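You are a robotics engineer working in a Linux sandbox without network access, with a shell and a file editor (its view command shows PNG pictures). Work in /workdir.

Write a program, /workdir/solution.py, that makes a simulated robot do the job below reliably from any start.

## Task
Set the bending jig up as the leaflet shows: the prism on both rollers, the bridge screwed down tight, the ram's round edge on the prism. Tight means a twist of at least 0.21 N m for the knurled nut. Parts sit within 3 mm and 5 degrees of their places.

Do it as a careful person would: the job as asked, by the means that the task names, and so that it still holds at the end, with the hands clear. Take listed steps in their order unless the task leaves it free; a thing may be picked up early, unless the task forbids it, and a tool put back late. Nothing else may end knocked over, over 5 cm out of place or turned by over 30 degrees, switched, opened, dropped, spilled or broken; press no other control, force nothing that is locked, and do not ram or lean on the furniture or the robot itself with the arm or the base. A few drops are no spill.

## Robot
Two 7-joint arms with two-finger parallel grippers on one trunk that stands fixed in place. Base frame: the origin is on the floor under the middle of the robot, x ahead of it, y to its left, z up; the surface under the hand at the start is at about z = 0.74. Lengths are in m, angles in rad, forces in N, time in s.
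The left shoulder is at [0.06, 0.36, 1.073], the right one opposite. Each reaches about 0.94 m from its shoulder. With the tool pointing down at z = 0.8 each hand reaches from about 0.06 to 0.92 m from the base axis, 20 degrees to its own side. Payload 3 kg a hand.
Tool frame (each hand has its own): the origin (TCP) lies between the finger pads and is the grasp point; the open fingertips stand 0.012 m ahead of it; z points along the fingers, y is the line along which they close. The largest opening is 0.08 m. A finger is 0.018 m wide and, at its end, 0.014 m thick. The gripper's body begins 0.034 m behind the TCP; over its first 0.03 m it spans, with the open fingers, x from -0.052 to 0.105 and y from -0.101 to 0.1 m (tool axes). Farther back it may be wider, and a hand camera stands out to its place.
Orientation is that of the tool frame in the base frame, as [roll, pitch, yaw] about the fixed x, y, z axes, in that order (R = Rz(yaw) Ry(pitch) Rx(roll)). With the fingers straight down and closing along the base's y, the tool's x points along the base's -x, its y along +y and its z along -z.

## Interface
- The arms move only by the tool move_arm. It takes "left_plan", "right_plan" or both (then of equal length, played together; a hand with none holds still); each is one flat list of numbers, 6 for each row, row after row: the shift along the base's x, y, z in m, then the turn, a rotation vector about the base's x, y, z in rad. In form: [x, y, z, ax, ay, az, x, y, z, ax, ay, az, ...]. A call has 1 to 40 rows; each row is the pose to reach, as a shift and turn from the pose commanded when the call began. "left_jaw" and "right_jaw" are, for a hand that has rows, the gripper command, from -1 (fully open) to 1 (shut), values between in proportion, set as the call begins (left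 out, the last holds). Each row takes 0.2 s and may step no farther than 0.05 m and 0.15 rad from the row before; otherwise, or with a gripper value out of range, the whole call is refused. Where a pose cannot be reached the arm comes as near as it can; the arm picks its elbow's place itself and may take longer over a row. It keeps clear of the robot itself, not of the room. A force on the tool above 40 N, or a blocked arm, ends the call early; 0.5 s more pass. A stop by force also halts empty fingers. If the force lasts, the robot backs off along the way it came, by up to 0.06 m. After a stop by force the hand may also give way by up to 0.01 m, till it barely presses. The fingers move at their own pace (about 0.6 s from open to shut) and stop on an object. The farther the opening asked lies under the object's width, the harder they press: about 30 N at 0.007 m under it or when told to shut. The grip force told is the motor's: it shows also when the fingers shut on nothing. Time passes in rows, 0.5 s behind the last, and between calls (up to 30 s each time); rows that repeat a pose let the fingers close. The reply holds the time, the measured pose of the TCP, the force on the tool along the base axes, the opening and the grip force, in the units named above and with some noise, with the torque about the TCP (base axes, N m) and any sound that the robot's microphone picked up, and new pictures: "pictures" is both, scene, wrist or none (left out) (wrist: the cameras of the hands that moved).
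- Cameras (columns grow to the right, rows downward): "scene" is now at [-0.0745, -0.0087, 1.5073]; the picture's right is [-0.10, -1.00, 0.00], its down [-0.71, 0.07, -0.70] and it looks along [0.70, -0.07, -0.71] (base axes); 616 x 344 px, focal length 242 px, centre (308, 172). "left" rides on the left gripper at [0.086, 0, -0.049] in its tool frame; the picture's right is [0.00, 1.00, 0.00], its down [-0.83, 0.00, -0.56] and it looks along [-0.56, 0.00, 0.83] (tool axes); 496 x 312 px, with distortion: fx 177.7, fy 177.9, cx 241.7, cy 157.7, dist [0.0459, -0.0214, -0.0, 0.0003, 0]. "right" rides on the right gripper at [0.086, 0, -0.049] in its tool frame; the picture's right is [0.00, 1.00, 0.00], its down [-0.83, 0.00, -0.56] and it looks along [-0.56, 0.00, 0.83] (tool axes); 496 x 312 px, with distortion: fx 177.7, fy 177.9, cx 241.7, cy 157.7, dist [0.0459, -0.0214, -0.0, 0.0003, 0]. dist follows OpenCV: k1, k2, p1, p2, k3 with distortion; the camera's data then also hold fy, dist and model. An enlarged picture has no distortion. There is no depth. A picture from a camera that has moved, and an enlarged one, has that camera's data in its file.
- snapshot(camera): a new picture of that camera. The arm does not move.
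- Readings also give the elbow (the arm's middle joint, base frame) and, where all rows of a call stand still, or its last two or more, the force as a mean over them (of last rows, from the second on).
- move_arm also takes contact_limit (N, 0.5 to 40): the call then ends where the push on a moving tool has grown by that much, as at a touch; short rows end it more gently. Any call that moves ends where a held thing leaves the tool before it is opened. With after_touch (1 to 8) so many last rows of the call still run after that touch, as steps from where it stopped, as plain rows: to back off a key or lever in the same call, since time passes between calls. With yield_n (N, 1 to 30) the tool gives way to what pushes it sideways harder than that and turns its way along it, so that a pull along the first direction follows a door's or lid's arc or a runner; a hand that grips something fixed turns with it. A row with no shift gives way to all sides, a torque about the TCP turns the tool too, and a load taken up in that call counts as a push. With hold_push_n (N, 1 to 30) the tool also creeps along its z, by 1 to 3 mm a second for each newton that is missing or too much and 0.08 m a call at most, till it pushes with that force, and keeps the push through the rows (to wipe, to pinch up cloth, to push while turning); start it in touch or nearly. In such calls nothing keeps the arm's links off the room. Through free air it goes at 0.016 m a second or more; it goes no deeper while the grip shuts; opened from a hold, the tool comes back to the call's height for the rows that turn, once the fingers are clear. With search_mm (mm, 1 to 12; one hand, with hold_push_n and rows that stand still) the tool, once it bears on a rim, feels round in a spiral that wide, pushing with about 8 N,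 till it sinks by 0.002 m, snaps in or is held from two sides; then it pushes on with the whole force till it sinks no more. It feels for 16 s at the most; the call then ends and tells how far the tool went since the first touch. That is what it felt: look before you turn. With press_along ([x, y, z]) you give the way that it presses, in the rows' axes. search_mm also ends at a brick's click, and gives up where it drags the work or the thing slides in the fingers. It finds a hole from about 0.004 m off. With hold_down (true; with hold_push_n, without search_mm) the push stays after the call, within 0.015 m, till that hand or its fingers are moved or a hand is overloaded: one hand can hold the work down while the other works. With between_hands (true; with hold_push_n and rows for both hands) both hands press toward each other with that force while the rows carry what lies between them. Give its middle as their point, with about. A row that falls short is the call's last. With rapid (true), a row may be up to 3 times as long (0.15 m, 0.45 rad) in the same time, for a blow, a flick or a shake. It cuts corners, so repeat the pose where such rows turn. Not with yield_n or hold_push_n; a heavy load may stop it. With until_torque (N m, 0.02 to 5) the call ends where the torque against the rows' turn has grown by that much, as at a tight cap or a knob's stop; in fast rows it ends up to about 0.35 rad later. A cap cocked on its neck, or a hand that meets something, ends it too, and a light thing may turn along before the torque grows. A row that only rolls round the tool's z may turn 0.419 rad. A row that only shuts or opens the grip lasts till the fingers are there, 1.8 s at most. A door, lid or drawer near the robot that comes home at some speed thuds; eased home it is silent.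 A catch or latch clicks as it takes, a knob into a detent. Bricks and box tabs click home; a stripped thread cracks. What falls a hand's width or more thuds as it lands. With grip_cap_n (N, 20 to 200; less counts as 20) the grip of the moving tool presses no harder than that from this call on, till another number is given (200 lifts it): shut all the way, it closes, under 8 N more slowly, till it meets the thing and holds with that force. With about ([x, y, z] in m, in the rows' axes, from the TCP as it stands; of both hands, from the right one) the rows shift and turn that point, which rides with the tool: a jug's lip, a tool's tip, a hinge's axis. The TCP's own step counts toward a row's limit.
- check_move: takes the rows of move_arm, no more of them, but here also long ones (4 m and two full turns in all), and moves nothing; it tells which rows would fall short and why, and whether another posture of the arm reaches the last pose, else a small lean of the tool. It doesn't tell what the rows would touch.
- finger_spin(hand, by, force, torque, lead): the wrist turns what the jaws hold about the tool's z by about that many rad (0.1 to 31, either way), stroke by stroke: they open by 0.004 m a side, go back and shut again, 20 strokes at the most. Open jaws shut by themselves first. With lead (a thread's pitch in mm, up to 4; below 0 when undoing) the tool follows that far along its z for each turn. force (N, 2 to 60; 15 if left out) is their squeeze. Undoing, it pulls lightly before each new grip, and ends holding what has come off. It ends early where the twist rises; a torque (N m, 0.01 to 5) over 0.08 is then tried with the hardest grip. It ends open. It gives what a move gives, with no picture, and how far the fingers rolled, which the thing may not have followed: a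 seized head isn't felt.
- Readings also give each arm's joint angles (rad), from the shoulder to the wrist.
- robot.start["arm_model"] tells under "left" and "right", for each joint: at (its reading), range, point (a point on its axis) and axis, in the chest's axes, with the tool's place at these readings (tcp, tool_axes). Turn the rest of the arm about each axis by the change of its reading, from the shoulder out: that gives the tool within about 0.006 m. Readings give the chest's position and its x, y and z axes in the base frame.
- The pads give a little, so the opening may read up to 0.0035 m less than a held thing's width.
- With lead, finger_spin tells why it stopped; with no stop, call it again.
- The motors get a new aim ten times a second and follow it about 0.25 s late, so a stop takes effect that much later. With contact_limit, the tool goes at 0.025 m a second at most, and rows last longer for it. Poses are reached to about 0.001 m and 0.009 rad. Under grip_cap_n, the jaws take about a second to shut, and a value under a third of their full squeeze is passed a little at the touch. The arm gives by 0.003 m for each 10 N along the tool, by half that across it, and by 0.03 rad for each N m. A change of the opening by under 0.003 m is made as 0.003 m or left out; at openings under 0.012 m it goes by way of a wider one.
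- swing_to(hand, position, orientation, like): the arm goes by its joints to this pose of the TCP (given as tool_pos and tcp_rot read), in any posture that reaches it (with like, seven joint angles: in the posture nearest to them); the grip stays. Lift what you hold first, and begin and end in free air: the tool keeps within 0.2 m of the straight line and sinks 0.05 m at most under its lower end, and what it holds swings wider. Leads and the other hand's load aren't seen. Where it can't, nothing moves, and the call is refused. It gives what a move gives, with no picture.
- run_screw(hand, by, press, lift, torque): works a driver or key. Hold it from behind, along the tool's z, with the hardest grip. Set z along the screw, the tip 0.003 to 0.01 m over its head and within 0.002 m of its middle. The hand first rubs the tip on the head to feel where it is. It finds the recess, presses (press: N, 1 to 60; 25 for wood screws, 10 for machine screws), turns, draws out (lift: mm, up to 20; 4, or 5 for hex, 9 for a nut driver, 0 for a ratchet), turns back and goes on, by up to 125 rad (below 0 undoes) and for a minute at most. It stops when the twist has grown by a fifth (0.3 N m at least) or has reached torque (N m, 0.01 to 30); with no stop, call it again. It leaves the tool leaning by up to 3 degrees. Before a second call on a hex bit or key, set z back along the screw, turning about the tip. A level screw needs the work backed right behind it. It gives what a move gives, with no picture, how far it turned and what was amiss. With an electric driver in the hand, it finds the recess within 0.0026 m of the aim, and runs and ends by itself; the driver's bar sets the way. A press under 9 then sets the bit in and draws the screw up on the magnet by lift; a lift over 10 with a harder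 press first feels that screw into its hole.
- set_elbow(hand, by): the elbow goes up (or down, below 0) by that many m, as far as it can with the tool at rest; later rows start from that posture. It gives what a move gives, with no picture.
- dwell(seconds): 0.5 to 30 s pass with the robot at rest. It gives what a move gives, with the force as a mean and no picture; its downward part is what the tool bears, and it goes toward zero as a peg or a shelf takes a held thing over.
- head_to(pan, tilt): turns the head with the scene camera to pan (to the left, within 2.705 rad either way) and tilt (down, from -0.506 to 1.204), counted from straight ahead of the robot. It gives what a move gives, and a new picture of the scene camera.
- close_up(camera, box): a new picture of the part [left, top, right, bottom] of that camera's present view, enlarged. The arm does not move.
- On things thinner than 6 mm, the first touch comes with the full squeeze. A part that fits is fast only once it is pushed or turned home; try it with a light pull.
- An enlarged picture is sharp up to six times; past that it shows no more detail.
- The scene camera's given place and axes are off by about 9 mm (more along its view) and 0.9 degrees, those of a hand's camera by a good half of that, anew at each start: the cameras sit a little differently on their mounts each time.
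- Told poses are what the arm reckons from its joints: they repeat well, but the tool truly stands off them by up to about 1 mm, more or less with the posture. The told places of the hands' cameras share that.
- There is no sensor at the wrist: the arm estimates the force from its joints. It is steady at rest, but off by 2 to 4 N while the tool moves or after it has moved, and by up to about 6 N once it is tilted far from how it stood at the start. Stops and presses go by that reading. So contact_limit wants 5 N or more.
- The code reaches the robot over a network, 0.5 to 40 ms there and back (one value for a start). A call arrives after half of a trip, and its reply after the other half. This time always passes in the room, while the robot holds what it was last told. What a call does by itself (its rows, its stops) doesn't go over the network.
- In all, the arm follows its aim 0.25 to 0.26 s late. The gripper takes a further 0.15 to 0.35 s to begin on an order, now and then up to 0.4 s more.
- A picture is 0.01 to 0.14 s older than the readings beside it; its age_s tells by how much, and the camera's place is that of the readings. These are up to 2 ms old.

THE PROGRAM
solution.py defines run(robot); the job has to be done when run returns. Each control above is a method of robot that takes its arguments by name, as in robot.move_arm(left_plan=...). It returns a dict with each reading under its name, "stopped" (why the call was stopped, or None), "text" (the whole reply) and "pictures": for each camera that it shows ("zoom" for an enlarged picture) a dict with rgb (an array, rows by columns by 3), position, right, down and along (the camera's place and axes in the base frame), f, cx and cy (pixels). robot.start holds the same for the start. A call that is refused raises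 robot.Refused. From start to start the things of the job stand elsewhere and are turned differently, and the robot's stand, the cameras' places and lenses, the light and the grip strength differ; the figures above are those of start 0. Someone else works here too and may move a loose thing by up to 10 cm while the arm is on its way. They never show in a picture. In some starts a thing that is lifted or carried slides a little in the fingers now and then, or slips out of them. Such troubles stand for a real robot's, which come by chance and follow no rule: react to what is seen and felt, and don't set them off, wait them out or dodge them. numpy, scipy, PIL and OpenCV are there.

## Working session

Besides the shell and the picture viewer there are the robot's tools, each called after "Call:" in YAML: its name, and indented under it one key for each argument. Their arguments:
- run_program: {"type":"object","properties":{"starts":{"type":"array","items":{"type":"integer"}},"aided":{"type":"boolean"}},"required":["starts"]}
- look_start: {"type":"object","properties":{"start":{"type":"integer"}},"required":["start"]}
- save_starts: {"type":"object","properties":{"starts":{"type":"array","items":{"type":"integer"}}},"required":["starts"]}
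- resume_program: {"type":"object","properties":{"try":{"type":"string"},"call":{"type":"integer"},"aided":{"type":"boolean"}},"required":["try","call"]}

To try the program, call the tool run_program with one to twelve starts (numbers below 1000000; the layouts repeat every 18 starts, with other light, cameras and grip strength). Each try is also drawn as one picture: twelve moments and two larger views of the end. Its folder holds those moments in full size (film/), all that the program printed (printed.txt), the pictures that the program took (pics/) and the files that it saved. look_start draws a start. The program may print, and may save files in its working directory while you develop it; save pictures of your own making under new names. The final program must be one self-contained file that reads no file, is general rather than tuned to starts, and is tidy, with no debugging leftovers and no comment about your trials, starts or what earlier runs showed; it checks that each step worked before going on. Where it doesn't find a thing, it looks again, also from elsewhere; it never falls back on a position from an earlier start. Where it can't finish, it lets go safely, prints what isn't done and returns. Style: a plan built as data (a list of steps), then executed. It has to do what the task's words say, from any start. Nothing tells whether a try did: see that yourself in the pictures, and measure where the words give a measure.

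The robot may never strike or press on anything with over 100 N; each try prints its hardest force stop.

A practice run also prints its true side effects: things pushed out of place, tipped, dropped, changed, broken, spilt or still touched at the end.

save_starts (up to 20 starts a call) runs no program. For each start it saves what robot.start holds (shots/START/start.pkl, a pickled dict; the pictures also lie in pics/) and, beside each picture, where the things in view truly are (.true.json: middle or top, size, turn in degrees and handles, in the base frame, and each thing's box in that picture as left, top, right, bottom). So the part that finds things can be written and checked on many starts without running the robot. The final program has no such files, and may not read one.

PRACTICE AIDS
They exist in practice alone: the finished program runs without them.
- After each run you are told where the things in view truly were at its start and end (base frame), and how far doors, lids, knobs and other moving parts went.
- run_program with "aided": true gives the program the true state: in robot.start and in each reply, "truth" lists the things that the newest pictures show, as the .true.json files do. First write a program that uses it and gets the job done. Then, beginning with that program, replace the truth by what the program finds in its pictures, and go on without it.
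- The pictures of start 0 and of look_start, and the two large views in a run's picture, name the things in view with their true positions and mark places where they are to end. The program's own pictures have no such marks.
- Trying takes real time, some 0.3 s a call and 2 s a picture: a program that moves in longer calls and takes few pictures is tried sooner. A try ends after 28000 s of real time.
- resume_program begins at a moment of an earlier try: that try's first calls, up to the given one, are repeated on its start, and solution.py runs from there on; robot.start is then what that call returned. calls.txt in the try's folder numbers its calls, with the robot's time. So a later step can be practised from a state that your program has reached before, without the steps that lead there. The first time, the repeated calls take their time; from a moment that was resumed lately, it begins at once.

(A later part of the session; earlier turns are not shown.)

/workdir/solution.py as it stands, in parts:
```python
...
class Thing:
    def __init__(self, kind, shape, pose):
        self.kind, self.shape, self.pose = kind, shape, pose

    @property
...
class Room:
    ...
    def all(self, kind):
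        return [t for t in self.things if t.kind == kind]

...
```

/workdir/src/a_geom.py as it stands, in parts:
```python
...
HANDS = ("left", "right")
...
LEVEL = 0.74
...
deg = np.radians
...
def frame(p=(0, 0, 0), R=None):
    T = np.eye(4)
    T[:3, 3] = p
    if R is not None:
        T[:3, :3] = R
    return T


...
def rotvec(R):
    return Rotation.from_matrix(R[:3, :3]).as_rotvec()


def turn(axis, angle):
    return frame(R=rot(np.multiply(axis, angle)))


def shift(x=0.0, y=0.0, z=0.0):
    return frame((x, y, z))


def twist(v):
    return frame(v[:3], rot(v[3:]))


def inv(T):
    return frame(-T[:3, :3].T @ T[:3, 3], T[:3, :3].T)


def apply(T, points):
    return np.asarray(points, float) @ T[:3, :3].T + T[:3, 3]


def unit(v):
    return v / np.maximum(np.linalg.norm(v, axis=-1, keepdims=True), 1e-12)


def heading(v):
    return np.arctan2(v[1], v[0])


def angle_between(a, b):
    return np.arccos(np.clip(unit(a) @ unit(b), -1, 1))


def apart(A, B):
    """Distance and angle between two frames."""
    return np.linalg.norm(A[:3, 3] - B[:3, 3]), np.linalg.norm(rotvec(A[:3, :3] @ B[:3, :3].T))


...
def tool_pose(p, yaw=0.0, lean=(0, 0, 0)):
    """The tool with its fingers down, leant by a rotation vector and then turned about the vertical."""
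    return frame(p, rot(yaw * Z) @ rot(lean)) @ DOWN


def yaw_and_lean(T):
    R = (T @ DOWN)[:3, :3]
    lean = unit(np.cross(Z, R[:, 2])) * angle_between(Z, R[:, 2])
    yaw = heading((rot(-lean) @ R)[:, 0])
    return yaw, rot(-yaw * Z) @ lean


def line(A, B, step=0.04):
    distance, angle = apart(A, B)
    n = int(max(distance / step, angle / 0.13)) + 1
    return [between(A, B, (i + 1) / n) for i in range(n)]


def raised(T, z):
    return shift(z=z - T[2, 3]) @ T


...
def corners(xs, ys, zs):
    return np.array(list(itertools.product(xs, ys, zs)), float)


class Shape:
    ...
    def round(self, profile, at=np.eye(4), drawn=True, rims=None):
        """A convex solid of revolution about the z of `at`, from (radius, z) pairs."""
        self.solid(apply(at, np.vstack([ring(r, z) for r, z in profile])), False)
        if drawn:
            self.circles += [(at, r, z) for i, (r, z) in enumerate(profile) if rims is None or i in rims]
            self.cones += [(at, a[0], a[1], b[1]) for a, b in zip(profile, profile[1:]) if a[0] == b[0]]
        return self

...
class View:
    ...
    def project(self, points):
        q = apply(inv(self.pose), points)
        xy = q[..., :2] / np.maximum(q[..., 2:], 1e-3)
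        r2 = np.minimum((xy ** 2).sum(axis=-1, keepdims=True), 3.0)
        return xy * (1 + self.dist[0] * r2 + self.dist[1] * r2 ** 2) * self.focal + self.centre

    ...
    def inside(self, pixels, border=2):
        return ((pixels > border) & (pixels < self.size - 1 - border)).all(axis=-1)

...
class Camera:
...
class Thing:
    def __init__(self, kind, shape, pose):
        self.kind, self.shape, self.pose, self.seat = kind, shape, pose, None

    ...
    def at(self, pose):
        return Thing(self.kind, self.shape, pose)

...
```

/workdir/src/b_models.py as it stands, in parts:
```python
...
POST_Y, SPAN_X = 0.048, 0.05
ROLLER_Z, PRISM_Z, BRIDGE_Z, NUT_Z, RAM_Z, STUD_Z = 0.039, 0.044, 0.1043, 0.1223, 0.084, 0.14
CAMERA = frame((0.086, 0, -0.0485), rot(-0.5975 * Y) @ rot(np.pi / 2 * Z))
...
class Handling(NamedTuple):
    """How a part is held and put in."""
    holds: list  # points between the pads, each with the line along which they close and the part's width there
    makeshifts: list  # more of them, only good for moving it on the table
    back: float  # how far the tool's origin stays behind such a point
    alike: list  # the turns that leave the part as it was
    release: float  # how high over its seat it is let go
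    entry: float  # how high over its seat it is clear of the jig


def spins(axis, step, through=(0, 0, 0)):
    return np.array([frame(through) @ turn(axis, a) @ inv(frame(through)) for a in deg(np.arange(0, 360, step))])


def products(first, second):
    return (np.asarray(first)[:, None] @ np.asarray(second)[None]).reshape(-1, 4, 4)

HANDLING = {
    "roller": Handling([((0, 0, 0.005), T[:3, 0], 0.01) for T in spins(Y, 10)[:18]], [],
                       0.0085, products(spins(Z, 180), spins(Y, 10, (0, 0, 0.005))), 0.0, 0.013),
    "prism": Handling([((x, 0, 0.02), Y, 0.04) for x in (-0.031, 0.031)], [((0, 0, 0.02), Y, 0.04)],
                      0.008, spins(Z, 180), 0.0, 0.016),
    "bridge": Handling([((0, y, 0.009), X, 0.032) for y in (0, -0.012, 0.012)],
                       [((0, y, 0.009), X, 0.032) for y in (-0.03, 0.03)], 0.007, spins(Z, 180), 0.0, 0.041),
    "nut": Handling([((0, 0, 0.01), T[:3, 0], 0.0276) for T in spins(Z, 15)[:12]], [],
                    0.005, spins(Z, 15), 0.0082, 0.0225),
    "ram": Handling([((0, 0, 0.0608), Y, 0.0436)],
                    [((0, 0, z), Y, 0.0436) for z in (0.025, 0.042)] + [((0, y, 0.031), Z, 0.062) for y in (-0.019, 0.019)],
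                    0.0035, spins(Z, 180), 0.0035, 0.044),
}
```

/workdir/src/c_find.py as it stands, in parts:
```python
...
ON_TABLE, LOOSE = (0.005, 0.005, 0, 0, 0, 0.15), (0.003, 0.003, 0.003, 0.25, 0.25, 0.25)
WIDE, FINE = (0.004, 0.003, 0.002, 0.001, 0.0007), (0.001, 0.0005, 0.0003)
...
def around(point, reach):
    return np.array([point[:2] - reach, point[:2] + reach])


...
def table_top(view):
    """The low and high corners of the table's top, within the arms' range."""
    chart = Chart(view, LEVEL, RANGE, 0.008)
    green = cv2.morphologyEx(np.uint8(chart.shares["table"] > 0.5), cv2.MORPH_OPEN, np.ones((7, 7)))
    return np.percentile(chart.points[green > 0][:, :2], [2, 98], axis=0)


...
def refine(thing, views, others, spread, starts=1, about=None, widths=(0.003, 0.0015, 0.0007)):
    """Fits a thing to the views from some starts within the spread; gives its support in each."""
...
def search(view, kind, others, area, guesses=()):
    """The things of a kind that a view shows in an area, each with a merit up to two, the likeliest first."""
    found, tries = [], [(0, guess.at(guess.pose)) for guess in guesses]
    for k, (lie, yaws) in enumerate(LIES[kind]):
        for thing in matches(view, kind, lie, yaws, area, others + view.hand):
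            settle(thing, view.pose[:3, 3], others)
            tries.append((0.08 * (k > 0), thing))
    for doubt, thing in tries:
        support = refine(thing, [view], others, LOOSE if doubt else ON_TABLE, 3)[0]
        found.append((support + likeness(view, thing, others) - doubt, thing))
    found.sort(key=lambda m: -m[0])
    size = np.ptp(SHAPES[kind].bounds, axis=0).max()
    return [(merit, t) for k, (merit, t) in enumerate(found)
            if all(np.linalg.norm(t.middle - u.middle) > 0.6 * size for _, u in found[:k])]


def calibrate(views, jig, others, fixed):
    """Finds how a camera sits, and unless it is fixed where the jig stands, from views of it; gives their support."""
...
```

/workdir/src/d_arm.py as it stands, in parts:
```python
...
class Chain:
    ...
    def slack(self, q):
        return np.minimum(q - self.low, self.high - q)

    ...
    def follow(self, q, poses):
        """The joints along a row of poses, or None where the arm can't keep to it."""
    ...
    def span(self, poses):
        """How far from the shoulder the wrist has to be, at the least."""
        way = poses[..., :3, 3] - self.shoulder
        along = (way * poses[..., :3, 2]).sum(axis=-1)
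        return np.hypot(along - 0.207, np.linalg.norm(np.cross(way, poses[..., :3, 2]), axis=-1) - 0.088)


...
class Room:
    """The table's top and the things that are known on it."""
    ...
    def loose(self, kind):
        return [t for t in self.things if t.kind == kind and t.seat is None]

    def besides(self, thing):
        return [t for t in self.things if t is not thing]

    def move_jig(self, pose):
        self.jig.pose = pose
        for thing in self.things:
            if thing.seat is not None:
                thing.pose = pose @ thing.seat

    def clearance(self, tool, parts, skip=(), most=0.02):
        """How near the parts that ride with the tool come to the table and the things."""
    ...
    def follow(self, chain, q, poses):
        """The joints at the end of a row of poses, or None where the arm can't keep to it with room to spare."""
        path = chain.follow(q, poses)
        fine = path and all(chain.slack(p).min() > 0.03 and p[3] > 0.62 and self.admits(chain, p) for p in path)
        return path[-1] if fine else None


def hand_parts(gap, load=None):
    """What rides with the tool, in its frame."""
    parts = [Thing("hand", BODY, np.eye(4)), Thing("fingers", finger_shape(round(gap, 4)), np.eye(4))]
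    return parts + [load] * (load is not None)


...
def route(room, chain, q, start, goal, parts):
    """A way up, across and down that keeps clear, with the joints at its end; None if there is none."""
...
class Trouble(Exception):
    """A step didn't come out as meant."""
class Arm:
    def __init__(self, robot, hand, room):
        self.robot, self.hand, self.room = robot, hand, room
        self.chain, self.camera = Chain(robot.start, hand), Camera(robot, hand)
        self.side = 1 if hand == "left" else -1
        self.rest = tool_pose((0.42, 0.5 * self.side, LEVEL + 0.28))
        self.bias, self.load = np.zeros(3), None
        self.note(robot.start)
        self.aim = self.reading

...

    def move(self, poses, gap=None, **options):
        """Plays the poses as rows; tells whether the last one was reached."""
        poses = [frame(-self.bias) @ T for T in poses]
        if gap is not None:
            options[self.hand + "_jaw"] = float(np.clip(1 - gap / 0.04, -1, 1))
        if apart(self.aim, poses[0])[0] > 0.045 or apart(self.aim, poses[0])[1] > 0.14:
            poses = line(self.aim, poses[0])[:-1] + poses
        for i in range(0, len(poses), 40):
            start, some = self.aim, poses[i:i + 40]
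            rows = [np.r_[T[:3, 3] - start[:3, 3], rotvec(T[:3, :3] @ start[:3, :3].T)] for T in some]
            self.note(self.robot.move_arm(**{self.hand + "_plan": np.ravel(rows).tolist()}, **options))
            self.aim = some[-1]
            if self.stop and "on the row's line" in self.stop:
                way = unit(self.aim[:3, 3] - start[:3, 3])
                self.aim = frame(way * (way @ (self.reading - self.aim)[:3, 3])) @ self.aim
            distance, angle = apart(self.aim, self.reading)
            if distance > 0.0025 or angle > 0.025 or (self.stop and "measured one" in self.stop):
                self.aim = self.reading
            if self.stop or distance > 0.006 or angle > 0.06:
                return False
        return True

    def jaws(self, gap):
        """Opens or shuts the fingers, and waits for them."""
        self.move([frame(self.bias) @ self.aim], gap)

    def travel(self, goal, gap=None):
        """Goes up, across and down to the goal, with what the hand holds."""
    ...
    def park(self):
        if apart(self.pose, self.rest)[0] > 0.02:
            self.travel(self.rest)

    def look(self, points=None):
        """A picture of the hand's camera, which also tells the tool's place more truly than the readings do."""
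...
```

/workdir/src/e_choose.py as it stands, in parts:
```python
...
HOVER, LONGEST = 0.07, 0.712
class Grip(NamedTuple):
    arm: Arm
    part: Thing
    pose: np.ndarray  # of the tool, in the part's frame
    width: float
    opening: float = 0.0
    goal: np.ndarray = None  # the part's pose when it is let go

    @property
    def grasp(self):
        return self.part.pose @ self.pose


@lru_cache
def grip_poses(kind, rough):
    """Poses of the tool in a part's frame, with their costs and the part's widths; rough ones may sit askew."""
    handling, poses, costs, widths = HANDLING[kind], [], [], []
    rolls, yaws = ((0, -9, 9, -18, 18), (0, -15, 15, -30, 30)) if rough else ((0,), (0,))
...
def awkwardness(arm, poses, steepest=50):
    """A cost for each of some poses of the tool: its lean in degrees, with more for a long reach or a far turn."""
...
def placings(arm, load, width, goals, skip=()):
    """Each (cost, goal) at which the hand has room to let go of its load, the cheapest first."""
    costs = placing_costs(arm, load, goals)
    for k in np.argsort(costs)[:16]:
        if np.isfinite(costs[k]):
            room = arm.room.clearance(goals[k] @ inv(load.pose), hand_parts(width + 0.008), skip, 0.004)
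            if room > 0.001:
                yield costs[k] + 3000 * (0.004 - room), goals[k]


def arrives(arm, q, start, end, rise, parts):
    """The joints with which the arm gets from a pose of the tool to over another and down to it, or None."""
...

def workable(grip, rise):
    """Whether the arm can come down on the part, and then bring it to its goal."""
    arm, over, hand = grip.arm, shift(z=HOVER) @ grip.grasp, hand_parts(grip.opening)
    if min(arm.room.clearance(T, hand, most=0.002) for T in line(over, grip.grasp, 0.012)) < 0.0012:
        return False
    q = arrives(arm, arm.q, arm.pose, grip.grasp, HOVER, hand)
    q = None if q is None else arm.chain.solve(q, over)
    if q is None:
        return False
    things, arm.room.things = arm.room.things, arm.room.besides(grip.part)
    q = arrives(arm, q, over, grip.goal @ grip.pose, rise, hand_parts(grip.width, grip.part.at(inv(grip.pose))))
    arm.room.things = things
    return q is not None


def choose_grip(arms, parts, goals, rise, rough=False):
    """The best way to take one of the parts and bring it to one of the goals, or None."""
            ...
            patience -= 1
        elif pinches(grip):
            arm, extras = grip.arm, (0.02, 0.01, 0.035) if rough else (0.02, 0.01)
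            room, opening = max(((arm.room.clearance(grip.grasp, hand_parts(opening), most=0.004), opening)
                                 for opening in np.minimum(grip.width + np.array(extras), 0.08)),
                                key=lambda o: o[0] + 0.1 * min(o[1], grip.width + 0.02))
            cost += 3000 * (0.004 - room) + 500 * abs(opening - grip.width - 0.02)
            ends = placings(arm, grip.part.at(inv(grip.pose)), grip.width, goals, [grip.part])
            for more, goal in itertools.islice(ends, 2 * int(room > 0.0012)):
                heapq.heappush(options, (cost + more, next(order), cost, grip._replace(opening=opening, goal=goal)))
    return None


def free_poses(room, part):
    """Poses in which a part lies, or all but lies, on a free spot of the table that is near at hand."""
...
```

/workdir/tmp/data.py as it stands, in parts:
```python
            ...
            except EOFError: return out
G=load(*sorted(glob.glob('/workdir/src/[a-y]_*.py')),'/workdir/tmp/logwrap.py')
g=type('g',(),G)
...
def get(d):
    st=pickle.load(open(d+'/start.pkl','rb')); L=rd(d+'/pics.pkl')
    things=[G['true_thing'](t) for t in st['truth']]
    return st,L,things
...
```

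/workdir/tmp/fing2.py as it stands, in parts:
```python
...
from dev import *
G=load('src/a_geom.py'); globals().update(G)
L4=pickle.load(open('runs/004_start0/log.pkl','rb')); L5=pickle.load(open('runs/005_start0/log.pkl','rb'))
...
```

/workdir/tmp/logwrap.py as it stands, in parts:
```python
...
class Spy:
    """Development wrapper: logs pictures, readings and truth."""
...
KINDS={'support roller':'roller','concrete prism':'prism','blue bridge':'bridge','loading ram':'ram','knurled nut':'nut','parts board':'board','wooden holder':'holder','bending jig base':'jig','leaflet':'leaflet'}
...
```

```bash
cd /workdir; cat > src/f_look.py <<'EOF'


# ---------------------------------------------------------------- knowing where things are

COUNTS = {"jig": 1, "leaflet": 1, "board": 1, "holder": 1, "prism": 1, "bridge": 1, "ram": 1, "nut": 2, "roller": 2}
SURE = 1.15


def viewpoint(arm, point, yaw, z):
    """A pose of the tool at a height, from which its camera looks at a point."""
    for pitch in deg([0, 10, 20]):
        tool = tool_pose((0, 0, 0), yaw, -pitch * Y)
        way, eye = (tool @ CAMERA)[:3, 2:].T
        tool = frame(point - eye - way * (point[2] - z - eye[2]) / way[2]) @ tool
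        if arm.chain.span(tool) < 0.7:
            break
    return tool


def misfit(thing, pose):
    """The distance and the angle between a part and a pose, leaving aside turns that don't change it."""
    distance = np.linalg.norm(thing.middle - thing.at(pose).middle)
    axis = {"roller": 1, "nut": 2}.get(thing.kind)
    if axis:
        return distance, np.arccos(min(1, abs(thing.pose[:3, axis] @ pose[:3, axis])))
    return distance, min(apart(thing.pose @ T, pose)[1] for T in HANDLING[thing.kind].alike)


class Lookout:
    """Keeps the room's things in step with what the cameras show."""

    def __init__(self, robot):
        self.room, self.scene = Room(), Camera(robot, "scene")
        self.arms = [Arm(robot, hand, self.room) for hand in HANDS]

    def use(self, arm):
        """Leaves the table to one arm, with the jig where that arm reckons it to stand."""
        for other in self.arms:
            if other is not arm:
                other.park()
        if arm is not None and arm.jig is not None:
            self.room.move_jig(arm.jig)

    def views_from(self, arm, poses):
        self.use(arm)
        for pose in poses:
            if route(self.room, arm.chain, arm.q, arm.pose, pose, hand_parts(0.08)):
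                arm.travel(pose, 0.08)
                yield arm.look()

    def overview(self):
        self.use(None)
        return self.scene.take(corners((0.36, 1.0), (-0.5, 0.5), (LEVEL,)))

    def other_views(self):
        yield self.scene.take()
        for arm in self.arms:
            stops = ((0.4, 0.35, 0), (0.6, 0.35, 0), (0.62, 0.18, -50), (0.6, 0.05, 30), (0.4, 0.05, 0))
            yield from self.views_from(arm, [tool_pose((x, arm.side * y, LEVEL + 0.24), deg(arm.side * yaw))
                                             for x, y, yaw in stops])

    def missing(self, kinds):
        return [kind for kind in kinds if sum(t.kind == kind for t in self.room.things) < COUNTS[kind]]

    def survey(self, kinds):
        """Finds the things of some kinds anew: from above, and then from elsewhere."""
        first, room = self.overview(), self.room
        before = [t for t in room.things if t.kind in kinds and t.seat is None]
        room.things, room.area = [t for t in room.things if t not in before], table_top(first)
        for view in itertools.chain([first], self.other_views()):
            for kind in self.missing(kinds):
                guesses = [t for t in before if t.kind == kind]
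                for merit, thing in search(view, kind, room.things, room.area, guesses):
                    if merit > SURE and self.missing([kind]) and not room.taken(thing):
                        room.things.append(thing)
            if not self.missing(kinds):
                break

    def find_things(self):
        """Finds the jig, learns from it how the three cameras sit, and then finds all the rest."""
        room, views = self.room, []
        self.survey(["jig", "leaflet"])
        if not room.loose("jig"):
            raise Trouble("the jig isn't in sight")
        jig = room.jig = room.loose("jig")[0]
        jig.pose = jig.pose @ turn(Z, np.pi * (jig.pose[0, 1] < 0))
        for arm in self.arms:
            arm.jig, arm.camera.mount.pose = None, np.eye(4)
            poses = [viewpoint(arm, jig.place + 0.03 * Z, deg(yaw - 20 * arm.side), LEVEL + 0.21)
                     for yaw in (0, -50, 50)]
            seen = list(self.views_from(arm, poses))
            if len(seen) < 2 or np.median(calibrate(seen, jig, room.besides(jig), False)) < 0.5:
                raise Trouble(f"the {arm.hand} camera doesn't show the jig well")
            arm.jig, views = jig.pose, views + seen
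        calibrate([self.overview()], jig, [], True)
        self.survey(list(COUNTS)[1:])
        self.adjust(views)

    def adjust(self, views, skip=None):
        """Fits the things on the table to the views that show them from near by."""
        for thing in self.room.besides(skip):
            near = [view for view in views if view.inside(view.project(thing.hull)).mean() > 0.45
                    and thing.distance(view.pose[None, :3, 3]) < 0.33]
            seen = thing.at(thing.pose)
            if near and thing.seat is None and thing is not self.room.jig:
                if max(refine(seen, near, self.room.besides(thing), ON_TABLE, 3)) > 0.7:
                    thing.pose = seen.pose

    def locate(self, arm, part):
        """Finds a part anew near where it was, and fits the things round it."""
        view, others = arm.look(), self.room.besides(part)
        self.adjust([view], part)
        found = [thing for merit, thing in search(view, part.kind, others, around(part.middle, 0.15), [part])
                 if merit > SURE and not self.room.taken(thing, part)]
        if not found:
            raise Trouble(f"the {part.kind} isn't where it was")
        seen = min(found, key=lambda thing: np.linalg.norm(thing.middle - part.middle))
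        part.views *= bool(np.linalg.norm(seen.middle - part.middle) < 0.008)
        view = arm.look(seen.hull)
        if part.kind == "nut":
            closer = search(view, "nut", others, around(seen.middle, 0.03), [seen, part])
            seen = closer[0][1]
        part.pose = seen.pose
        if not self.measure(part, view):
            raise Trouble(f"the {part.kind} doesn't show well")

    def measure(self, part, view):
        """Fits a part to a close view and to the last ones; tells whether the view bears it out."""
        others, tipped = self.room.besides(part), part.kind == "nut" and part.pose[2, 2] < 0.995
        spread = (0.003, 0.003, 0.002, 0.2, 0.2, 0.2) if tipped else (0.003, 0.003, 0.001, 0.01, 0.01, 0.08)
        for views in (part.views[-2:] + [view], [view]):
            seen = part.at(part.pose)
            if min(refine(seen, views, others, spread, 3, widths=(0.002,) + FINE)) > 0.5:
                part.pose, part.views = seen.pose, views
                return True
        return False

    def measure_load(self, arm, view):
        """Fits what a hand holds to a view of its camera."""
        seen, pinch = arm.load.at(view.tool @ arm.load.pose), view.tool @ shift(z=0.005)
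        for size, starts in ((1, 1), (3, 12)):
            spread = size * np.array([0.003, 0.0004, 0.003, 0.01, 0.15, 0.01])
            tried = seen.at(seen.pose)
            if refine(tried, [view], self.room.things, spread, starts, pinch, (0.003, 0.002) + FINE)[0] > 0.6:
                arm.load.pose = inv(view.tool) @ tried.pose
                return
        raise Trouble(f"the {seen.kind} doesn't show in the {arm.hand} hand")

    def measure_jig(self, arm, views):
        """Fits the jig to views of a hand's camera."""
        self.room.move_jig(arm.jig)
        jig, others = self.room.jig, self.room.besides(self.room.jig)
        load = [arm.load.at(views[0].tool @ arm.load.pose)] if arm.load else []
        support = refine(jig, views, others + load, (0.002, 0.002, 0.0015, 0.005, 0.005, 0.01), widths=(0.002,) + FINE)
        self.room.move_jig(jig.pose)
        if max(support) < 0.4:
            raise Trouble("the jig doesn't show where it stood")

    def inspect(self, arm, part):
        """How far a part in the jig lies off its seat; it is loose again if that's too far."""
        views = [arm.look(), arm.look(part.hull)]
        self.measure_jig(arm, views)
        seen = part.at(part.pose)
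        spread = (0.001, 0.001, 0.004, 0.03, 0.03, 0.03)
        support = refine(seen, views, self.room.besides(part), spread, 4, widths=(0.003, 0.002) + FINE)
        distance, angle = misfit(seen, part.pose)
        return max(support) > 0.5 and distance < 0.0028 and angle < deg(5)
EOF
cat > src/g_job.py <<'EOF'


# ---------------------------------------------------------------- doing the job

TOUCH = 8.0


def sweep(arm, q, start, centre, way):
    """Poses of the open hand round a nut, as far as the arm can turn it one way."""
    poses, hand = [], hand_parts(NUT_OPENING)
    for angle in way * np.arange(0.135, 5.0, 0.135):
        pose = frame(centre) @ turn(Z, angle) @ frame(-centre) @ start
        last, q = q, arm.room.follow(arm.chain, q, [pose])
        if q is None or arm.chain.span(pose) > LONGEST or arm.room.clearance(pose, hand, most=0.002) < 0.001:
            break
        if arm.chain.slack(q)[6] < min(0.3, arm.chain.slack(last)[6]):
            break
        poses.append(pose)
    return poses


def nut_pose(centre, yaw, pitch):
    return tool_pose(centre, yaw, -pitch * Y) @ shift(z=-HANDLING["nut"].back)


def choose_stance(arms, centre):
    """The arm, and the turn and pitch of its hand, for long strokes on a nut."""
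    options = []
    for arm, pitch in itertools.product(arms, deg([0, 5, 10, 15, 20])):
        yaws = deg(np.arange(-180, 180, 30))
        costs = awkwardness(arm, np.array([nut_pose(centre, yaw, pitch) for yaw in yaws]))
        for k in np.argsort(costs)[:3]:
            pose = nut_pose(centre, yaws[k], pitch)
            q = arrives(arm, arm.q, arm.pose, pose, 0.035, hand_parts(NUT_OPENING)) if np.isfinite(costs[k]) else None
            if q is not None:
                rows = sum(len(sweep(arm, q, pose, centre, way)) for way in (-1, 1))
                parked = apart(arm.pose, arm.rest)[0] < 0.02
                options += [(costs[k] + 400 / rows + 10 * parked, arm, yaws[k], pitch)] if rows > 5 else []
                break
    if not options:
        raise Trouble("no hand has room to turn the nut")
    return min(options, key=lambda option: option[0])[1:]


NUT_OPENING = 0.038


class Job(Lookout):
    def goals(self, kind, seat):
        return self.room.jig.pose @ shift(z=HANDLING[kind].release) @ seat @ HANDLING[kind].alike

    def put(self, kind, seat):
        """Takes a part from where it lies and puts it on its seat in the jig."""
        arm = self.fetch(kind, seat)
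        self.insert(arm, seat)
        part = self.let_go(arm, seat)
        if not self.inspect(arm, part):
            part.seat = None
            raise Trouble(f"the {kind} doesn't sit right")

    def fetch(self, kind, seat):
        """Takes a part, moving it to a free spot first if it can't be taken well where it lies; gives the arm."""
        for _ in range(12):
            parts = self.room.loose(kind)
            if not parts:
                raise Trouble(f"no {kind} is in sight")
            good = choose_grip(self.arms, parts, self.goals(kind, seat), HANDLING[kind].rise)
            grip = good or choose_grip(self.arms, parts[:1], free_poses(self.room, parts[0]), 0.05, rough=True)
            if not grip:
                raise Trouble(f"the {kind} can't be reached")
            if self.hover(grip) and self.take(grip):
                if good:
                    return grip.arm
                self.set_down(grip.arm)
        raise Trouble(f"the {kind} couldn't be taken")

    def hover(self, grip):
        """Goes over a part and looks; tells whether the grip still suits it."""
        self.use(grip.arm)
        grip.arm.travel(shift(z=HOVER) @ grip.grasp, grip.opening)
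        meant = grip.grasp
        self.locate(grip.arm, grip.part)
        distance, angle = apart(meant, grip.grasp)
        return distance < 0.006 and angle < deg(6) and open_above(grip)

    def take(self, grip):
        """Comes down on a part and lifts it, if it still lies there; tells whether it did."""
        arm, part = grip.arm, grip.part
        arm.go(shift(z=HOVER) @ grip.grasp)
        arm.go(grip.grasp, 0.005, contact_limit=TOUCH)
        meant, view = grip.grasp, arm.look(part.hull)
        there = self.measure(part, view) and apart(meant, grip.grasp)[0] < 0.004
        if not there or apart(view.tool, grip.grasp)[0] > 0.0045:
            arm.go(shift(z=HOVER) @ meant, 0.015)
            return False
        arm.go(raised(grip.grasp, view.tool[2, 3] + 0.001 * bool(arm.stop)), 0.002, view.tool, contact_limit=TOUCH)
        arm.jaws(0)
        if not -0.0045 < arm.gap - grip.width < 0.003:
            arm.jaws(grip.opening)
            arm.go(shift(z=HOVER) @ meant, 0.015)
            return False
        self.room.things.remove(part)
        arm.load, arm.width = part.at(inv(grip.pose)), grip.width
        if not arm.go(shift(z=HOVER) @ meant, 0.01):
            raise Trouble(f"the {part.kind} didn't come up ({arm.stop})")
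        self.measure_load(arm, arm.look(apply(arm.pose, arm.load.hull)))
        return True

    def carry(self, arm, goals, rise):
        """Brings the load over the best of the goals; gives that goal's number."""
        for _, k in placings(arm, arm.load, arm.width, goals):
            end = goals[k] @ inv(arm.load.pose)
            if arrives(arm, arm.q, arm.pose, end, rise, hand_parts(arm.gap, arm.load)) is not None:
                arm.travel(shift(z=rise) @ end)
                return k
        raise Trouble(f"the {arm.load.kind} can't be put down the way it lies in the hand")

    def aim(self, arm, seat):
        """Sets the load just over its seat, by the camera; gives the tool's pose for the seat."""
        handling = HANDLING[arm.load.kind]
        k, whole = self.carry(arm, self.goals(arm.load.kind, seat), handling.rise), arm.look()
        for _ in range(5):
            goal = self.goals(arm.load.kind, seat)[k]
            view = arm.look(np.vstack([apply(arm.pose, arm.load.hull), arm.load.at(goal).hull]))
            self.measure_load(arm, view)
            self.measure_jig(arm, [view, whole])
            end = self.goals(arm.load.kind, seat)[k] @ inv(arm.load.pose)
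            over = shift(z=handling.entry - handling.release) @ end
            distance, angle = apart(view.tool, over)
            if angle > deg(8) or np.linalg.norm((view.tool - over)[:2, 3]) > 0.008:
                arm.go(shift(z=0.02) @ arm.pose, 0.01)
                k, whole = self.carry(arm, self.goals(arm.load.kind, seat), handling.rise), arm.look()
                continue
            if not arm.go(over, 0.004, view.tool, contact_limit=TOUCH):
                arm.go(shift(z=0.012) @ arm.pose)
            elif distance < 0.001 and angle < deg(1):
                return end
        raise Trouble(f"the {arm.load.kind} doesn't come to rest over its seat")

    def insert(self, arm, seat):
        """Lowers the load till it bears on its seat."""
        handling = HANDLING[arm.load.kind]
        for offset in ((0, 0), (1, 0), (-1, 0), (0, 1), (0, -1)):
            end = self.aim(arm, seat)
            over = shift(*0.001 * np.array(offset)) @ arm.wanted
            arm.go(over)
            arm.go(shift(z=handling.release - handling.entry - handling.press) @ over, 0.002, contact_limit=TOUCH)
            if not arm.holds:
                raise Trouble(f"the {arm.load.kind} left the hand")
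            if arm.pose[2, 3] - end[2, 3] < 0.003:
                return
            arm.go(shift(z=0.012) @ over, 0.005)
        raise Trouble(f"the {arm.load.kind} doesn't go in")

    def let_go(self, arm, seat=None):
        """Opens the hand and lifts it clear; gives the part, which is known to lie there now."""
        part, arm.load = arm.load.at(arm.pose @ arm.load.pose), None
        if seat is not None:
            part.seat = shift(z=HANDLING[part.kind].rest) @ seat
            part.pose = self.room.jig.pose @ part.seat
        self.room.things.append(part)
        arm.move([arm.pose], arm.width + 0.008)
        arm.jaws(arm.width + 0.008)
        if not arm.go(shift(z=0.05) @ arm.wanted, 0.005, contact_limit=15):
            raise Trouble(f"the {arm.hand} hand didn't come clear of the {part.kind}")
        return part

    def set_down(self, arm):
        """Lays the load on a free spot of the table."""
        goals = free_poses(self.room, arm.load.at(arm.pose @ arm.load.pose))
        goal = goals[self.carry(arm, goals, 0.05)]
        arm.go(shift(z=-0.055) @ arm.wanted, 0.004, contact_limit=TOUCH)
        self.let_go(arm).pose = goal

    def tighten(self, seat):
        """Screws a nut down, stroke by stroke, till it bears on the bridge and holds against the pads' whole twist."""
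        nut = next(t for t in self.room.things if t.seat is not None and np.allclose(t.seat[:2, 3], seat[:2, 3])
                   and t.kind == "nut")
        hold = seat[:3, 3] + 0.0115 * Z
        arm, yaw, pitch = choose_stance(self.arms, apply(self.room.jig.pose, hold))
        self.use(arm)
        arm.travel(shift(z=0.035) @ nut_pose(apply(arm.jig, hold), yaw, pitch), NUT_OPENING)
        self.measure_jig(arm, [arm.look(), arm.look(nut.hull)])
        centre = apply(self.room.jig.pose, hold)
        pose = nut_pose(centre, yaw, pitch)
        arm.go(shift(z=0.035) @ pose)
        if not arm.go(pose, 0.005, contact_limit=TOUCH):
            raise Trouble("the hand didn't come down round the nut")
        turned, stops = 0.0, 0
        while turned < 70 and stops < 3:
            back = sweep(arm, arm.q, pose, centre, 1)
            arm.move([pose] + back)
            pose = ([pose] + back)[-1]
            stroke = sweep(arm, arm.q, pose, centre, -1)
            arm.jaws(0)
            if not stroke or abs(arm.gap - 0.027) > 0.004:
                raise Trouble("the nut isn't between the pads")
            free = arm.move(stroke, until_torque=0.25)
            k = int(np.argmin([apart(arm.pose, T)[1] for T in stroke]))
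            turned += 0.135 * (k + 1)
            stops = 0 if free else stops + 1 if k < 6 or not stops else 1
            if not free:
                k = min(k + 9, len(stroke) - 1)
                arm.move(stroke[max(k - 9, 0):k + 1])
            pose = stroke[k]
            arm.move([pose], NUT_OPENING)
            arm.jaws(NUT_OPENING)
        arm.go(shift(z=0.04) @ pose, 0.005, contact_limit=15)
        loose, nut.seat = nut.seat, seat
        if stops < 3 or not self.inspect(arm, nut):
            nut.seat = loose
            raise Trouble("the nut isn't down tight")

    def clear_away(self):
        self.use(None)

    def recover(self):
        """Empties the hands, and finds the loose things anew."""
        for arm in self.arms:
            if arm.load and arm.holds:
                arm.go(shift(z=0.03) @ arm.pose, 0.005, contact_limit=20)
                self.set_down(arm)
            arm.load = None
            if arm.gap < 0.03:
                arm.jaws(arm.gap + 0.01)
            if arm.pose[2, 3] < LEVEL + 0.2:
                arm.go(raised(arm.pose, LEVEL + 0.2), 0.01, contact_limit=15)
        if all(arm.jig is not None for arm in self.arms):
            self.survey(list(COUNTS)[2:])


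class Step(NamedTuple):
    name: str
    action: object
    details: tuple = ()


NEAR_NUT, FAR_NUT = (shift(0, k * POST_Y, NUT_Z) for k in (-1, 1))
PLAN = [
    Step("find the things", Job.find_things),
    Step("lay the right roller in its saddle", Job.put, ("roller", shift(SPAN_X, 0, ROLLER_Z - 0.005))),
    Step("lay the left roller in its saddle", Job.put, ("roller", shift(-SPAN_X, 0, ROLLER_Z - 0.005))),
    Step("lay the prism on the rollers", Job.put, ("prism", shift(z=PRISM_Z))),
    Step("set the bridge on the posts", Job.put, ("bridge", shift(z=BRIDGE_Z))),
    Step("set a nut on the far post", Job.put, ("nut", FAR_NUT)),
    Step("screw the far nut tight", Job.tighten, (FAR_NUT,)),
    Step("set a nut on the near post", Job.put, ("nut", NEAR_NUT)),
    Step("screw the near nut tight", Job.tighten, (NEAR_NUT,)),
    Step("stand the ram on the prism", Job.put, ("ram", shift(z=RAM_Z))),
    Step("take the hands clear", Job.clear_away),
]


def run(robot):
    job = Job(robot)
    for n, step in enumerate(PLAN):
        for _ in range(4):
            try:
                step.action(job, *step.details)
                break
            except (Trouble, robot.Refused) as trouble:
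                print(f"{step.name}: {trouble}")
                job.recover()
        else:
            print("Not done:", "; ".join(later.name for later in PLAN[n:]))
            return
    print("The jig is set up.")
EOF
python3 - <<'EOF'
import re
def sub(f,a,b,n=1):
    s=open(f).read(); assert s.count(a)>=1,(f,a); open(f,'w').write(s.replace(a,b) if n==0 else s.replace(a,b,n))
A,B,C,D,E=['/workdir/src/'+x for x in('a_geom.py','b_models.py','c_find.py','d_arm.py','e_choose.py')]
sub(A,"self.kind, self.shape, self.pose, self.seat = kind, shape, pose, None","self.kind, self.shape, self.pose = kind, shape, pose\n        self.seat, self.views = None, []")
sub(B,'''    release: float  # how high over its seat it is let go
    entry: float  # how high over its seat it is clear of the jig
''','''    entry: float  # how high over its seat it is clear of the jig
    release: float = 0.0  # how high over its seat it is let go
    press: float = 0.004  # how much farther the hand goes to feel it bear
    rest: float = 0.0  # how high over its seat it then stays

    @property
    def rise(self):
        return self.entry - self.release + 0.012
''')
sub(B,"0.0, 0.013)","0.013)"); sub(B,"0.0, 0.016),\n    \"bridge","0.016),\n    \"bridge"); sub(B,"0.0, 0.041)","0.041)")
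sub(B,"0.0082, 0.0225)","0.0225, release=0.0082, rest=0.0082)"); sub(B,"0.0035, 0.044)","0.044, release=0.0035, press=0.0)")
sub(C,'''    found, tries = [], [(0, guess.at(guess.pose)) for guess in guesses]''','''    found, tries = [], [(-0.06, guess.at(guess.pose)) for guess in guesses]''')
sub(C,"LOOSE if doubt else ON_TABLE","LOOSE if doubt > 0 else ON_TABLE")
sub(D,'''    def move_jig(self''','''    def taken(self, thing, skip=None):
        """Whether another of its kind is already known to lie there."""
        return any(t.kind == thing.kind and np.linalg.norm(t.middle - thing.middle) < 0.015 for t in self.besides(skip))

    def move_jig(self''')
sub(D,"self.bias, self.load = np.zeros(3), None","self.bias, self.jig, self.load, self.width = np.zeros(3), None, None, 0.0")
sub(D,'''    def move(self, poses''','''    @property
    def wanted(self):
        return frame(self.bias) @ self.aim

    @property
    def holds(self):
        return self.gap > self.width - 0.006

    def move(self, poses''')
sub(D,'''            rows = [np.r_[T[:3, 3] - start[:3, 3], rotvec(T[:3, :3] @ start[:3, :3].T)] for T in some]
''','''            rows = np.array([np.r_[T[:3, 3] - start[:3, 3], rotvec(T[:3, :3] @ start[:3, :3].T)] for T in some])
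            for last, row in zip(rows[:, 3:], rows[1:, 3:]):
                if last @ row < -4:
                    row -= 2 * np.pi * unit(row)
''')
sub(D,'''    def jaws(self, gap):
        """Opens or shuts the fingers, and waits for them."""
        self.move([frame(self.bias) @ self.aim], gap)
''','''    def go(self, goal, step=0.02, seen=None, **options):
        """Goes straight to the goal; told where the tool was seen to be, it makes up for that too."""
        goal = goal if seen is None else goal @ inv(seen) @ self.wanted
        return self.move(line(self.wanted, goal, step), **options)

    def jaws(self, gap):
        """Opens or shuts the fingers, and waits for them."""
        self.move([self.wanted], gap)
''')
sub(E,'"""Each (cost, goal) at which','"""Each (cost, number) of a goal at which')
sub(E,"(0.004 - room), goals[k]","(0.004 - room), k")
sub(E,"for more, goal in itertools","for more, k in itertools")
sub(E,"grip._replace(opening=opening, goal=goal)","grip._replace(opening=opening, goal=goals[k])")
sub(E,'''def workable(grip, rise):''','''def open_above(grip):
    """Whether the open hand can come straight down on the part."""
    poses, hand = line(shift(z=HOVER) @ grip.grasp, grip.grasp, 0.012), hand_parts(grip.opening)
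    return all(grip.arm.room.clearance(T, hand, most=0.002) > 0.0008 for T in poses)


def workable(grip, rise):''')
sub(E,'''    if min(arm.room.clearance(T, hand, most=0.002) for T in line(over, grip.grasp, 0.012)) < 0.0012:
        return False
    q = arrives(arm, arm.q, arm.pose, grip.grasp, HOVER, hand)
''','''    q = arrives(arm, arm.q, arm.pose, grip.grasp, HOVER, hand) if open_above(grip) else None
''')
EOF
cat > tmp/trace.py <<'EOF'
def _pv(T): return np.round(np.r_[T[:3,3]*1000,np.degrees(rotvec(T))],1).tolist()
def _ds(T):
    y,l=yaw_and_lean(T); return '%s yaw %.0f lean %.0f'%(np.round(T[:3,3]*1000,1).tolist(),np.degrees(y),np.degrees(np.linalg.norm(l)))
SPY=[None]; DEPTH=[0]
def _p(*a): print('%4d %4.0f'%(SPY[0].n,SPY[0].clock),' '*DEPTH[0]+' '.join(str(x) for x in a))
def _err(t):
    tr=[x for x in (SPY[0].truth or []) if KINDS.get(x['name'])==t.kind]
    if not tr and t.kind in('jig','leaflet'): tr=[x for x in (SPY[0].start.get('truth') or []) if KINDS.get(x['name'])==t.kind]
    if not tr: return ''
    u=min(tr,key=lambda x:np.linalg.norm(np.array(x['centre'])-t.middle))
    return 'err %s tilt %s'%(np.round((t.middle-u['centre'])*1000,1).tolist(),u['tilt'])
def _th(t): return '%s %s yaw %.0f tilt %.0f %s'%(t.kind,np.round(t.middle*1000,1).tolist(),np.degrees(heading(t.pose[:,0])),np.degrees(angle_between(t.pose[:3,2],Z)),_err(t))
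def _wrap(cls,name,after=None,before=None):
    f=getattr(cls,name) if cls else globals()[name]
    def w(*a,**k):
        old=SPY[0].tag; SPY[0].tag=name
        if before: _p(name,'>',before(*a,**k))
        DEPTH[0]+=1; t0=time.process_time()
        try: r=f(*a,**k)
        finally: DEPTH[0]-=1; SPY[0].tag=old
        if after:
            s=after(r,*a,**k)
            if s is not None: _p(name,s,'(cpu %.0f)'%(time.process_time()-t0) if time.process_time()-t0>8 else '')
        return r
    if cls: setattr(cls,name,w)
    else: globals()[name]=w
LAST=[None]
def _ref(r,*a,**k): LAST[0]=np.round(r,2).tolist()
_wrap(None,'refine',_ref)
_wrap(None,'calibrate',lambda r,v,j,*a:'%s mount %s jig %s'%(np.round(r,2),_pv(v[0].mount.pose),_th(j)))
_wrap(None,'choose_grip',lambda r,*a,**k:r and '%s %s > %s op %.0f %s'%(r.arm.hand,_ds(r.grasp),_ds(r.goal@r.pose),r.opening*1000,k) or 'NONE')
_wrap(None,'choose_stance',lambda r,*a:'%s %s'%(r[0].hand,np.degrees(r[1:]).round()))
_wrap(None,'misfit',lambda r,t,p:'%.1f mm %.1f deg %s sup %s'%(r[0]*1000,np.degrees(r[1]),np.round((t.middle-t.at(p).middle)*1000,1),LAST[0]))
_wrap(Lookout,'survey',lambda r,s,k:'\n      '.join(['']+[_th(t) for t in s.room.things if t.kind in k]))
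_wrap(Lookout,'measure',lambda r,s,p,v:'%s %s %s'%(r,LAST[0],_th(p)))
_wrap(Lookout,'measure_load',lambda r,s,a,v:'%s %s %s'%(LAST[0],_pv(a.load.pose),_err(a.load.at(v.tool@a.load.pose))))
_wrap(Lookout,'measure_jig',lambda r,s,a,v:'%s d %s %s tool %s'%(LAST[0],_pv(inv(a.jig)@s.room.jig.pose),_err(s.room.jig),_ds(v[0].tool)))
_wrap(Lookout,'inspect',lambda r,*a:r)
_wrap(Job,'hover',lambda r,*a:r); _wrap(Job,'take',lambda r,s,g:'%s gap %.1f'%(r,g.arm.gap*1000))
_wrap(Job,'aim',lambda r,*a:_ds(r)); _wrap(Job,'insert',lambda r,s,a,seat:'%s F %s'%(_ds(a.pose),a.force))
_wrap(Job,'recover',lambda *a:'done',lambda *a:''); _wrap(Job,'set_down',lambda *a:'done',lambda *a:''); _wrap(Arm,'relax',lambda r,a:a.q)
_wrap(Arm,'move',lambda r,a,p,*x,**k:None if r and 'until_torque' not in k else '%s %s rows %d at %s short %.1f mm %.2f F %s T %s q %s'%(r,k,len(p),_ds(a.pose),apart(a.pose,p[-1])[0]*1000,apart(a.pose,p[-1])[1],a.force,a.torque,a.q.round(2)))
for _i,_s in enumerate(PLAN):
    def _mk(s):
        def f(job,*a):
            _p('=====',s.name)
            try: pickle.dump([(t.kind,t.pose,t.seat) for t in job.room.things]+[[(x.camera.mount.pose,x.jig) for x in job.arms]],open('state_%03d.pkl'%SPY[0].n,'wb'))
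            except Exception as e: print(e)
            return s.action(job,*a)
        return f
    PLAN[_i]=_s._replace(action=_mk(_s))
_run=run
def run(robot):
    SPY[0]=Spy(robot)
    try: _run(SPY[0])
    except Exception: print(traceback.format_exc())
EOF
cat > dev.sh <<'EOF'
cd /workdir; cat src/[a-y]_*.py tmp/logwrap.py tmp/trace.py $1 > solution.py; python3 -c "import solution"
EOF
cat > build.sh <<'EOF'
cd /workdir; cat src/[a-y]_*.py > solution.py; python3 -c "import solution"
EOF
sh dev.sh; cd tmp; python3 p1.py 0 6 7
```

```text
0 
6 
7 RELAY r 60/6>90/6 [-6.  0. 42.] op64 ax[0. 1. 0.] | ram r -90/0>-90/85
```

Call:
run_program:
  starts: [1,9]
  aided: true

```text
start 1: the program ran to its end; ended at 842 s after 372 calls; force stops 0; side effects: none; picture: runs/017_start1/film.png
truly, at the start (base frame, m): support roller middle [0.655, 0.299, 0.761], turned -91.0 degrees; support roller middle [0.654, 0.238, 0.761], turned -91.0 degrees; concrete prism middle [0.817, -0.364, 0.76], turned 148.0 degrees; blue bridge middle [0.512, 0.127, 0.749], turned 4.0 degrees; loading ram middle [0.444, -0.13, 0.75], turned -117.0 degrees; knurled nut middle [0.49, 0.232, 0.747], turned 171.0 degrees; knurled nut middle [0.516, 0.337, 0.747], turned 3.0 degrees; parts board middle [0.69, 0.268, 0.75], turned -91.0 degrees; wooden holder middle [0.743, -0.25, 0.754], turned -90.0 degrees; bending jig base middle [0.708, 0.04, 0.81], turned -90.0 degrees
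truly, at the end (base frame, m): support roller middle [0.708, -0.01, 0.78], turned -90.0 degrees; support roller middle [0.708, 0.09, 0.78], turned -90.0 degrees; concrete prism middle [0.709, 0.04, 0.805], turned -90.0 degrees; blue bridge middle [0.708, 0.04, 0.854], turned 90.0 degrees; loading ram middle [0.499, 0.04, 0.75], turned -135.0 degrees; knurled nut middle [0.66, 0.04, 0.87], turned 126.0 degrees; knurled nut middle [0.756, 0.04, 0.87], turned -59.0 degrees; parts board middle [0.69, 0.269, 0.75], turned -91.0 degrees
 779.0] yaw -90 tilt 0 err [-0.0, -0.1, -1.0] tilt 90
      prism [707.9, 39.9, 804.0] yaw -90 tilt 0 err [-1.1, -0.1, -1.0] tilt 0
      bridge [707.9, 39.9, 853.3] yaw -90 tilt 0 err [-0.1, -0.1, -0.7] tilt 0
      nut [755.9, 39.8, 869.8] yaw -90 tilt 0 err [-0.1, -0.2, -0.2] tilt 0
      nut [659.9, 39.9, 869.8] yaw -90 tilt 0 err [-0.1, -0.1, -0.2] tilt 0
      board [689.9, 267.8, 750.0] yaw -91 tilt 0 err [-0.1, -1.2, 0.0] tilt 0
      holder [743.5, -249.1, 754.0] yaw 90 tilt 0 
      ram [500.0, 40.2, 750.0] yaw -135 tilt 84 err [1.0, 0.2, 0.0] tilt 84 
 350  789 recover done 
 350  789 ===== stand the ram on the prism
 350  789 choose_grip right [484.4, 24.5, 755.6] yaw 45 lean 0 > [707.9, 36.4, 888.6] yaw -90 lean 85 op 64 {} 
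 353  798  measure True [0.71] ram [498.9, 39.8, 749.5] yaw -135 tilt 84 err [-0.1, -0.2, -0.5] tilt 84 
 353  798 hover True 
 356  802  measure True [0.83, 0.66] ram [499.5, 40.6, 748.7] yaw -135 tilt 84 err [0.5, 0.6, -1.3] tilt 84 
 360  807  measure_load [0.76] [-61.3, -0.3, 10.0, -133.0, -0.3, -121.0] err [-0.0, 0.7, -1.3] tilt 84 
 360  807 take True gap 43.9 
 363  814   measure_load [0.67] [-62.3, -0.4, 10.5, -133.1, -0.3, -121.0] err [0.3, 0.2, -2.7] tilt 0 
stand the ram on the prism: the jig doesn't show where it stood
 363  814 recover > 
 364  816  set_down > 
   [366 t=828] STOP stopped in row 14 (right hand): the force on the tool changed by as much as was asked; the commanded pose now lies on the row's line, as far along as 
 366  828   move False {'contact_limit': 8.0} rows 14 at [482.8, 23.2, 755.1] yaw 45 lean 0 short 3.3 mm 0.00 F [ 0.1 -0.4 -3.8] T [0.01 0.05 0.1 ] q [ 0.34  0.68  0.36  2.08 -0.5   0.48  0.29] 
 369  832  set_down done 
 372  842  survey 
      roller [707.8, -10.1, 779.0] yaw -90 tilt 0 err [-0.2, -0.1, -1.0] tilt 90
      roller [708.0, 89.9, 779.0] yaw -90 tilt 0 err [-0.0, -0.1, -1.0] tilt 90
      prism [707.9, 39.9, 804.0] yaw -90 tilt 0 err [-1.1, -0.1, -1.0] tilt 0
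      bridge [707.9, 39.9, 853.3] yaw -90 tilt 0 err [-0.1, -0.1, -0.7] tilt 0
      nut [755.9, 39.8, 869.8] yaw -90 tilt 0 err [-0.1, -0.2, -0.2] tilt 0
      nut [659.9, 39.9, 869.8] yaw -90 tilt 0 err [-0.1, -0.1, -0.2] tilt 0
      board [689.8, 267.7, 750.0] yaw -91 tilt 0 err [-0.2, -1.3, 0.0] tilt 0
      holder [743.7, -249.1, 754.0] yaw 90 tilt 0 
      ram [499.7, 39.5, 750.0] yaw -135 tilt 84 err [0.7, -0.5, 0.0] tilt 84 
 372  842 recover done 
Not done: stand the ram on the prism; take the hands clear

start 9: the program ran to its end; ended at 910 s after 413 calls; force stops 0; side effects: none; picture: runs/017_start9/film.png
truly, at the start (base frame, m): support roller middle [0.7, 0.343, 0.761], turned -90.0 degrees; support roller middle [0.7, 0.282, 0.761], turned -90.0 degrees; concrete prism middle [0.629, -0.151, 0.76], turned 98.0 degrees; blue bridge middle [0.804, -0.114, 0.749], turned -96.0 degrees; loading ram middle [0.529, -0.093, 0.75], turned -45.0 degrees; knurled nut middle [0.587, 0.162, 0.747], turned 35.0 degrees; knurled nut middle [0.609, 0.412, 0.747], turned -28.0 degrees; wooden holder middle [0.743, -0.2, 0.754], turned -90.0 degrees; bending jig base middle [0.708, 0.09, 0.81], turned -90.0 degrees; parts board middle [0.735, 0.312, 0.75], turned -90.0 degrees
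truly, at the end (base frame, m): concrete prism middle [0.709, 0.09, 0.805], turned 90.0 degrees; blue bridge middle [0.708, 0.09, 0.854], turned -90.0 degrees; loading ram middle [0.501, 0.1, 0.75], turned 150.0 degrees; knurled nut middle [0.66, 0.09, 0.87], turned 9.0 degrees; knurled nut middle [0.756, 0.09, 0.87], turned -73.0 degrees
  0.35  2.35 -0.59  0.33  0.43] 
 388  850  set_down done 
 391  859  survey 
      roller [707.3, 40.3, 779.0] yaw -90 tilt 0 
      roller [707.1, 140.3, 779.0] yaw -90 tilt 0 
      prism [707.2, 90.3, 804.0] yaw -90 tilt 0 err [-1.8, 0.3, -1.0] tilt 0
      bridge [707.2, 90.3, 853.3] yaw -90 tilt 0 err [-0.8, 0.3, -0.7] tilt 0
      nut [755.2, 90.4, 869.8] yaw -90 tilt 0 err [-0.8, 0.4, -0.2] tilt 0
      nut [659.2, 90.2, 869.8] yaw -90 tilt 0 err [-0.8, 0.2, -0.2] tilt 0
      board [735.4, 313.9, 750.0] yaw -90 tilt 0 
      holder [742.3, -200.9, 754.0] yaw 90 tilt 0 
      ram [501.5, 99.5, 750.0] yaw 150 tilt 84 err [0.5, 0.5, 0.0] tilt 84 
 391  859 recover done 
 391  859 ===== stand the ram on the prism
 391  859 choose_grip left [482.3, 110.6, 755.6] yaw -30 lean 0 > [707.2, 93.8, 888.6] yaw 90 lean 85 op 64 {} 
 394  866  measure True [0.75] ram [499.7, 100.1, 749.6] yaw 150 tilt 84 err [-1.3, 1.1, -0.4] tilt 84 
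 394  866 hover True 
 397  872  measure True [0.78, 0.63] ram [500.1, 99.9, 749.1] yaw 150 tilt 85 err [-0.9, 0.9, -0.9] tilt 84 
 401  876  measure_load [0.64] [-61.5, -0.1, 9.2, -132.3, -0.0, -121.9] err [-0.5, 0.4, -1.1] tilt 84 
 401  876 take True gap 44.1 
 404  883   measure_load [0.75] [-61.2, -0.2, 9.3, -133.1, -0.0, -120.9] err [-0.9, 0.5, -0.8] tilt 0 
stand the ram on the prism: the jig doesn't show where it stood
 404  883 recover > 
 405  885  set_down > 
   [407 t=896] STOP stopped in row 14 (left hand): the force on the tool changed by as much as was asked; the commanded pose now lies on the row's line, as far along as t
 407  896   move False {'contact_limit': 8.0} rows 14 at [480.2, 112.6, 754.9] yaw -30 lean 0 short 4.4 mm 0.00 F [ 1.2  1.1 -1.8] T [0.04 0.12 0.01] q [ 0.06  0.55  0.38  2.35 -0.62  0.33  0.46] 
 410  901  set_down done 
 413  910  survey 
      roller [707.3, 40.3, 779.0] yaw -90 tilt 0 
      roller [707.1, 140.3, 779.0] yaw -90 tilt 0 
      prism [707.2, 90.3, 804.0] yaw -90 tilt 0 err [-1.8, 0.3, -1.0] tilt 0
      bridge [707.2, 90.3, 853.3] yaw -90 tilt 0 err [-0.8, 0.3, -0.7] tilt 0
      nut [755.2, 90.4, 869.8] yaw -90 tilt 0 err [-0.8, 0.4, -0.2] tilt 0
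      nut [659.2, 90.2, 869.8] yaw -90 tilt 0 err [-0.8, 0.2, -0.2] tilt 0
      board [735.3, 314.0, 750.0] yaw -90 tilt 0 
      holder [742.3, -200.8, 754.0] yaw 90 tilt 0 
      ram [499.4, 99.6, 750.0] yaw 150 tilt 84 err [-1.6, -0.4, 0.0] tilt 84 
 413  910 recover done 
Not done: stand the ram on the prism; take the hands clear
```

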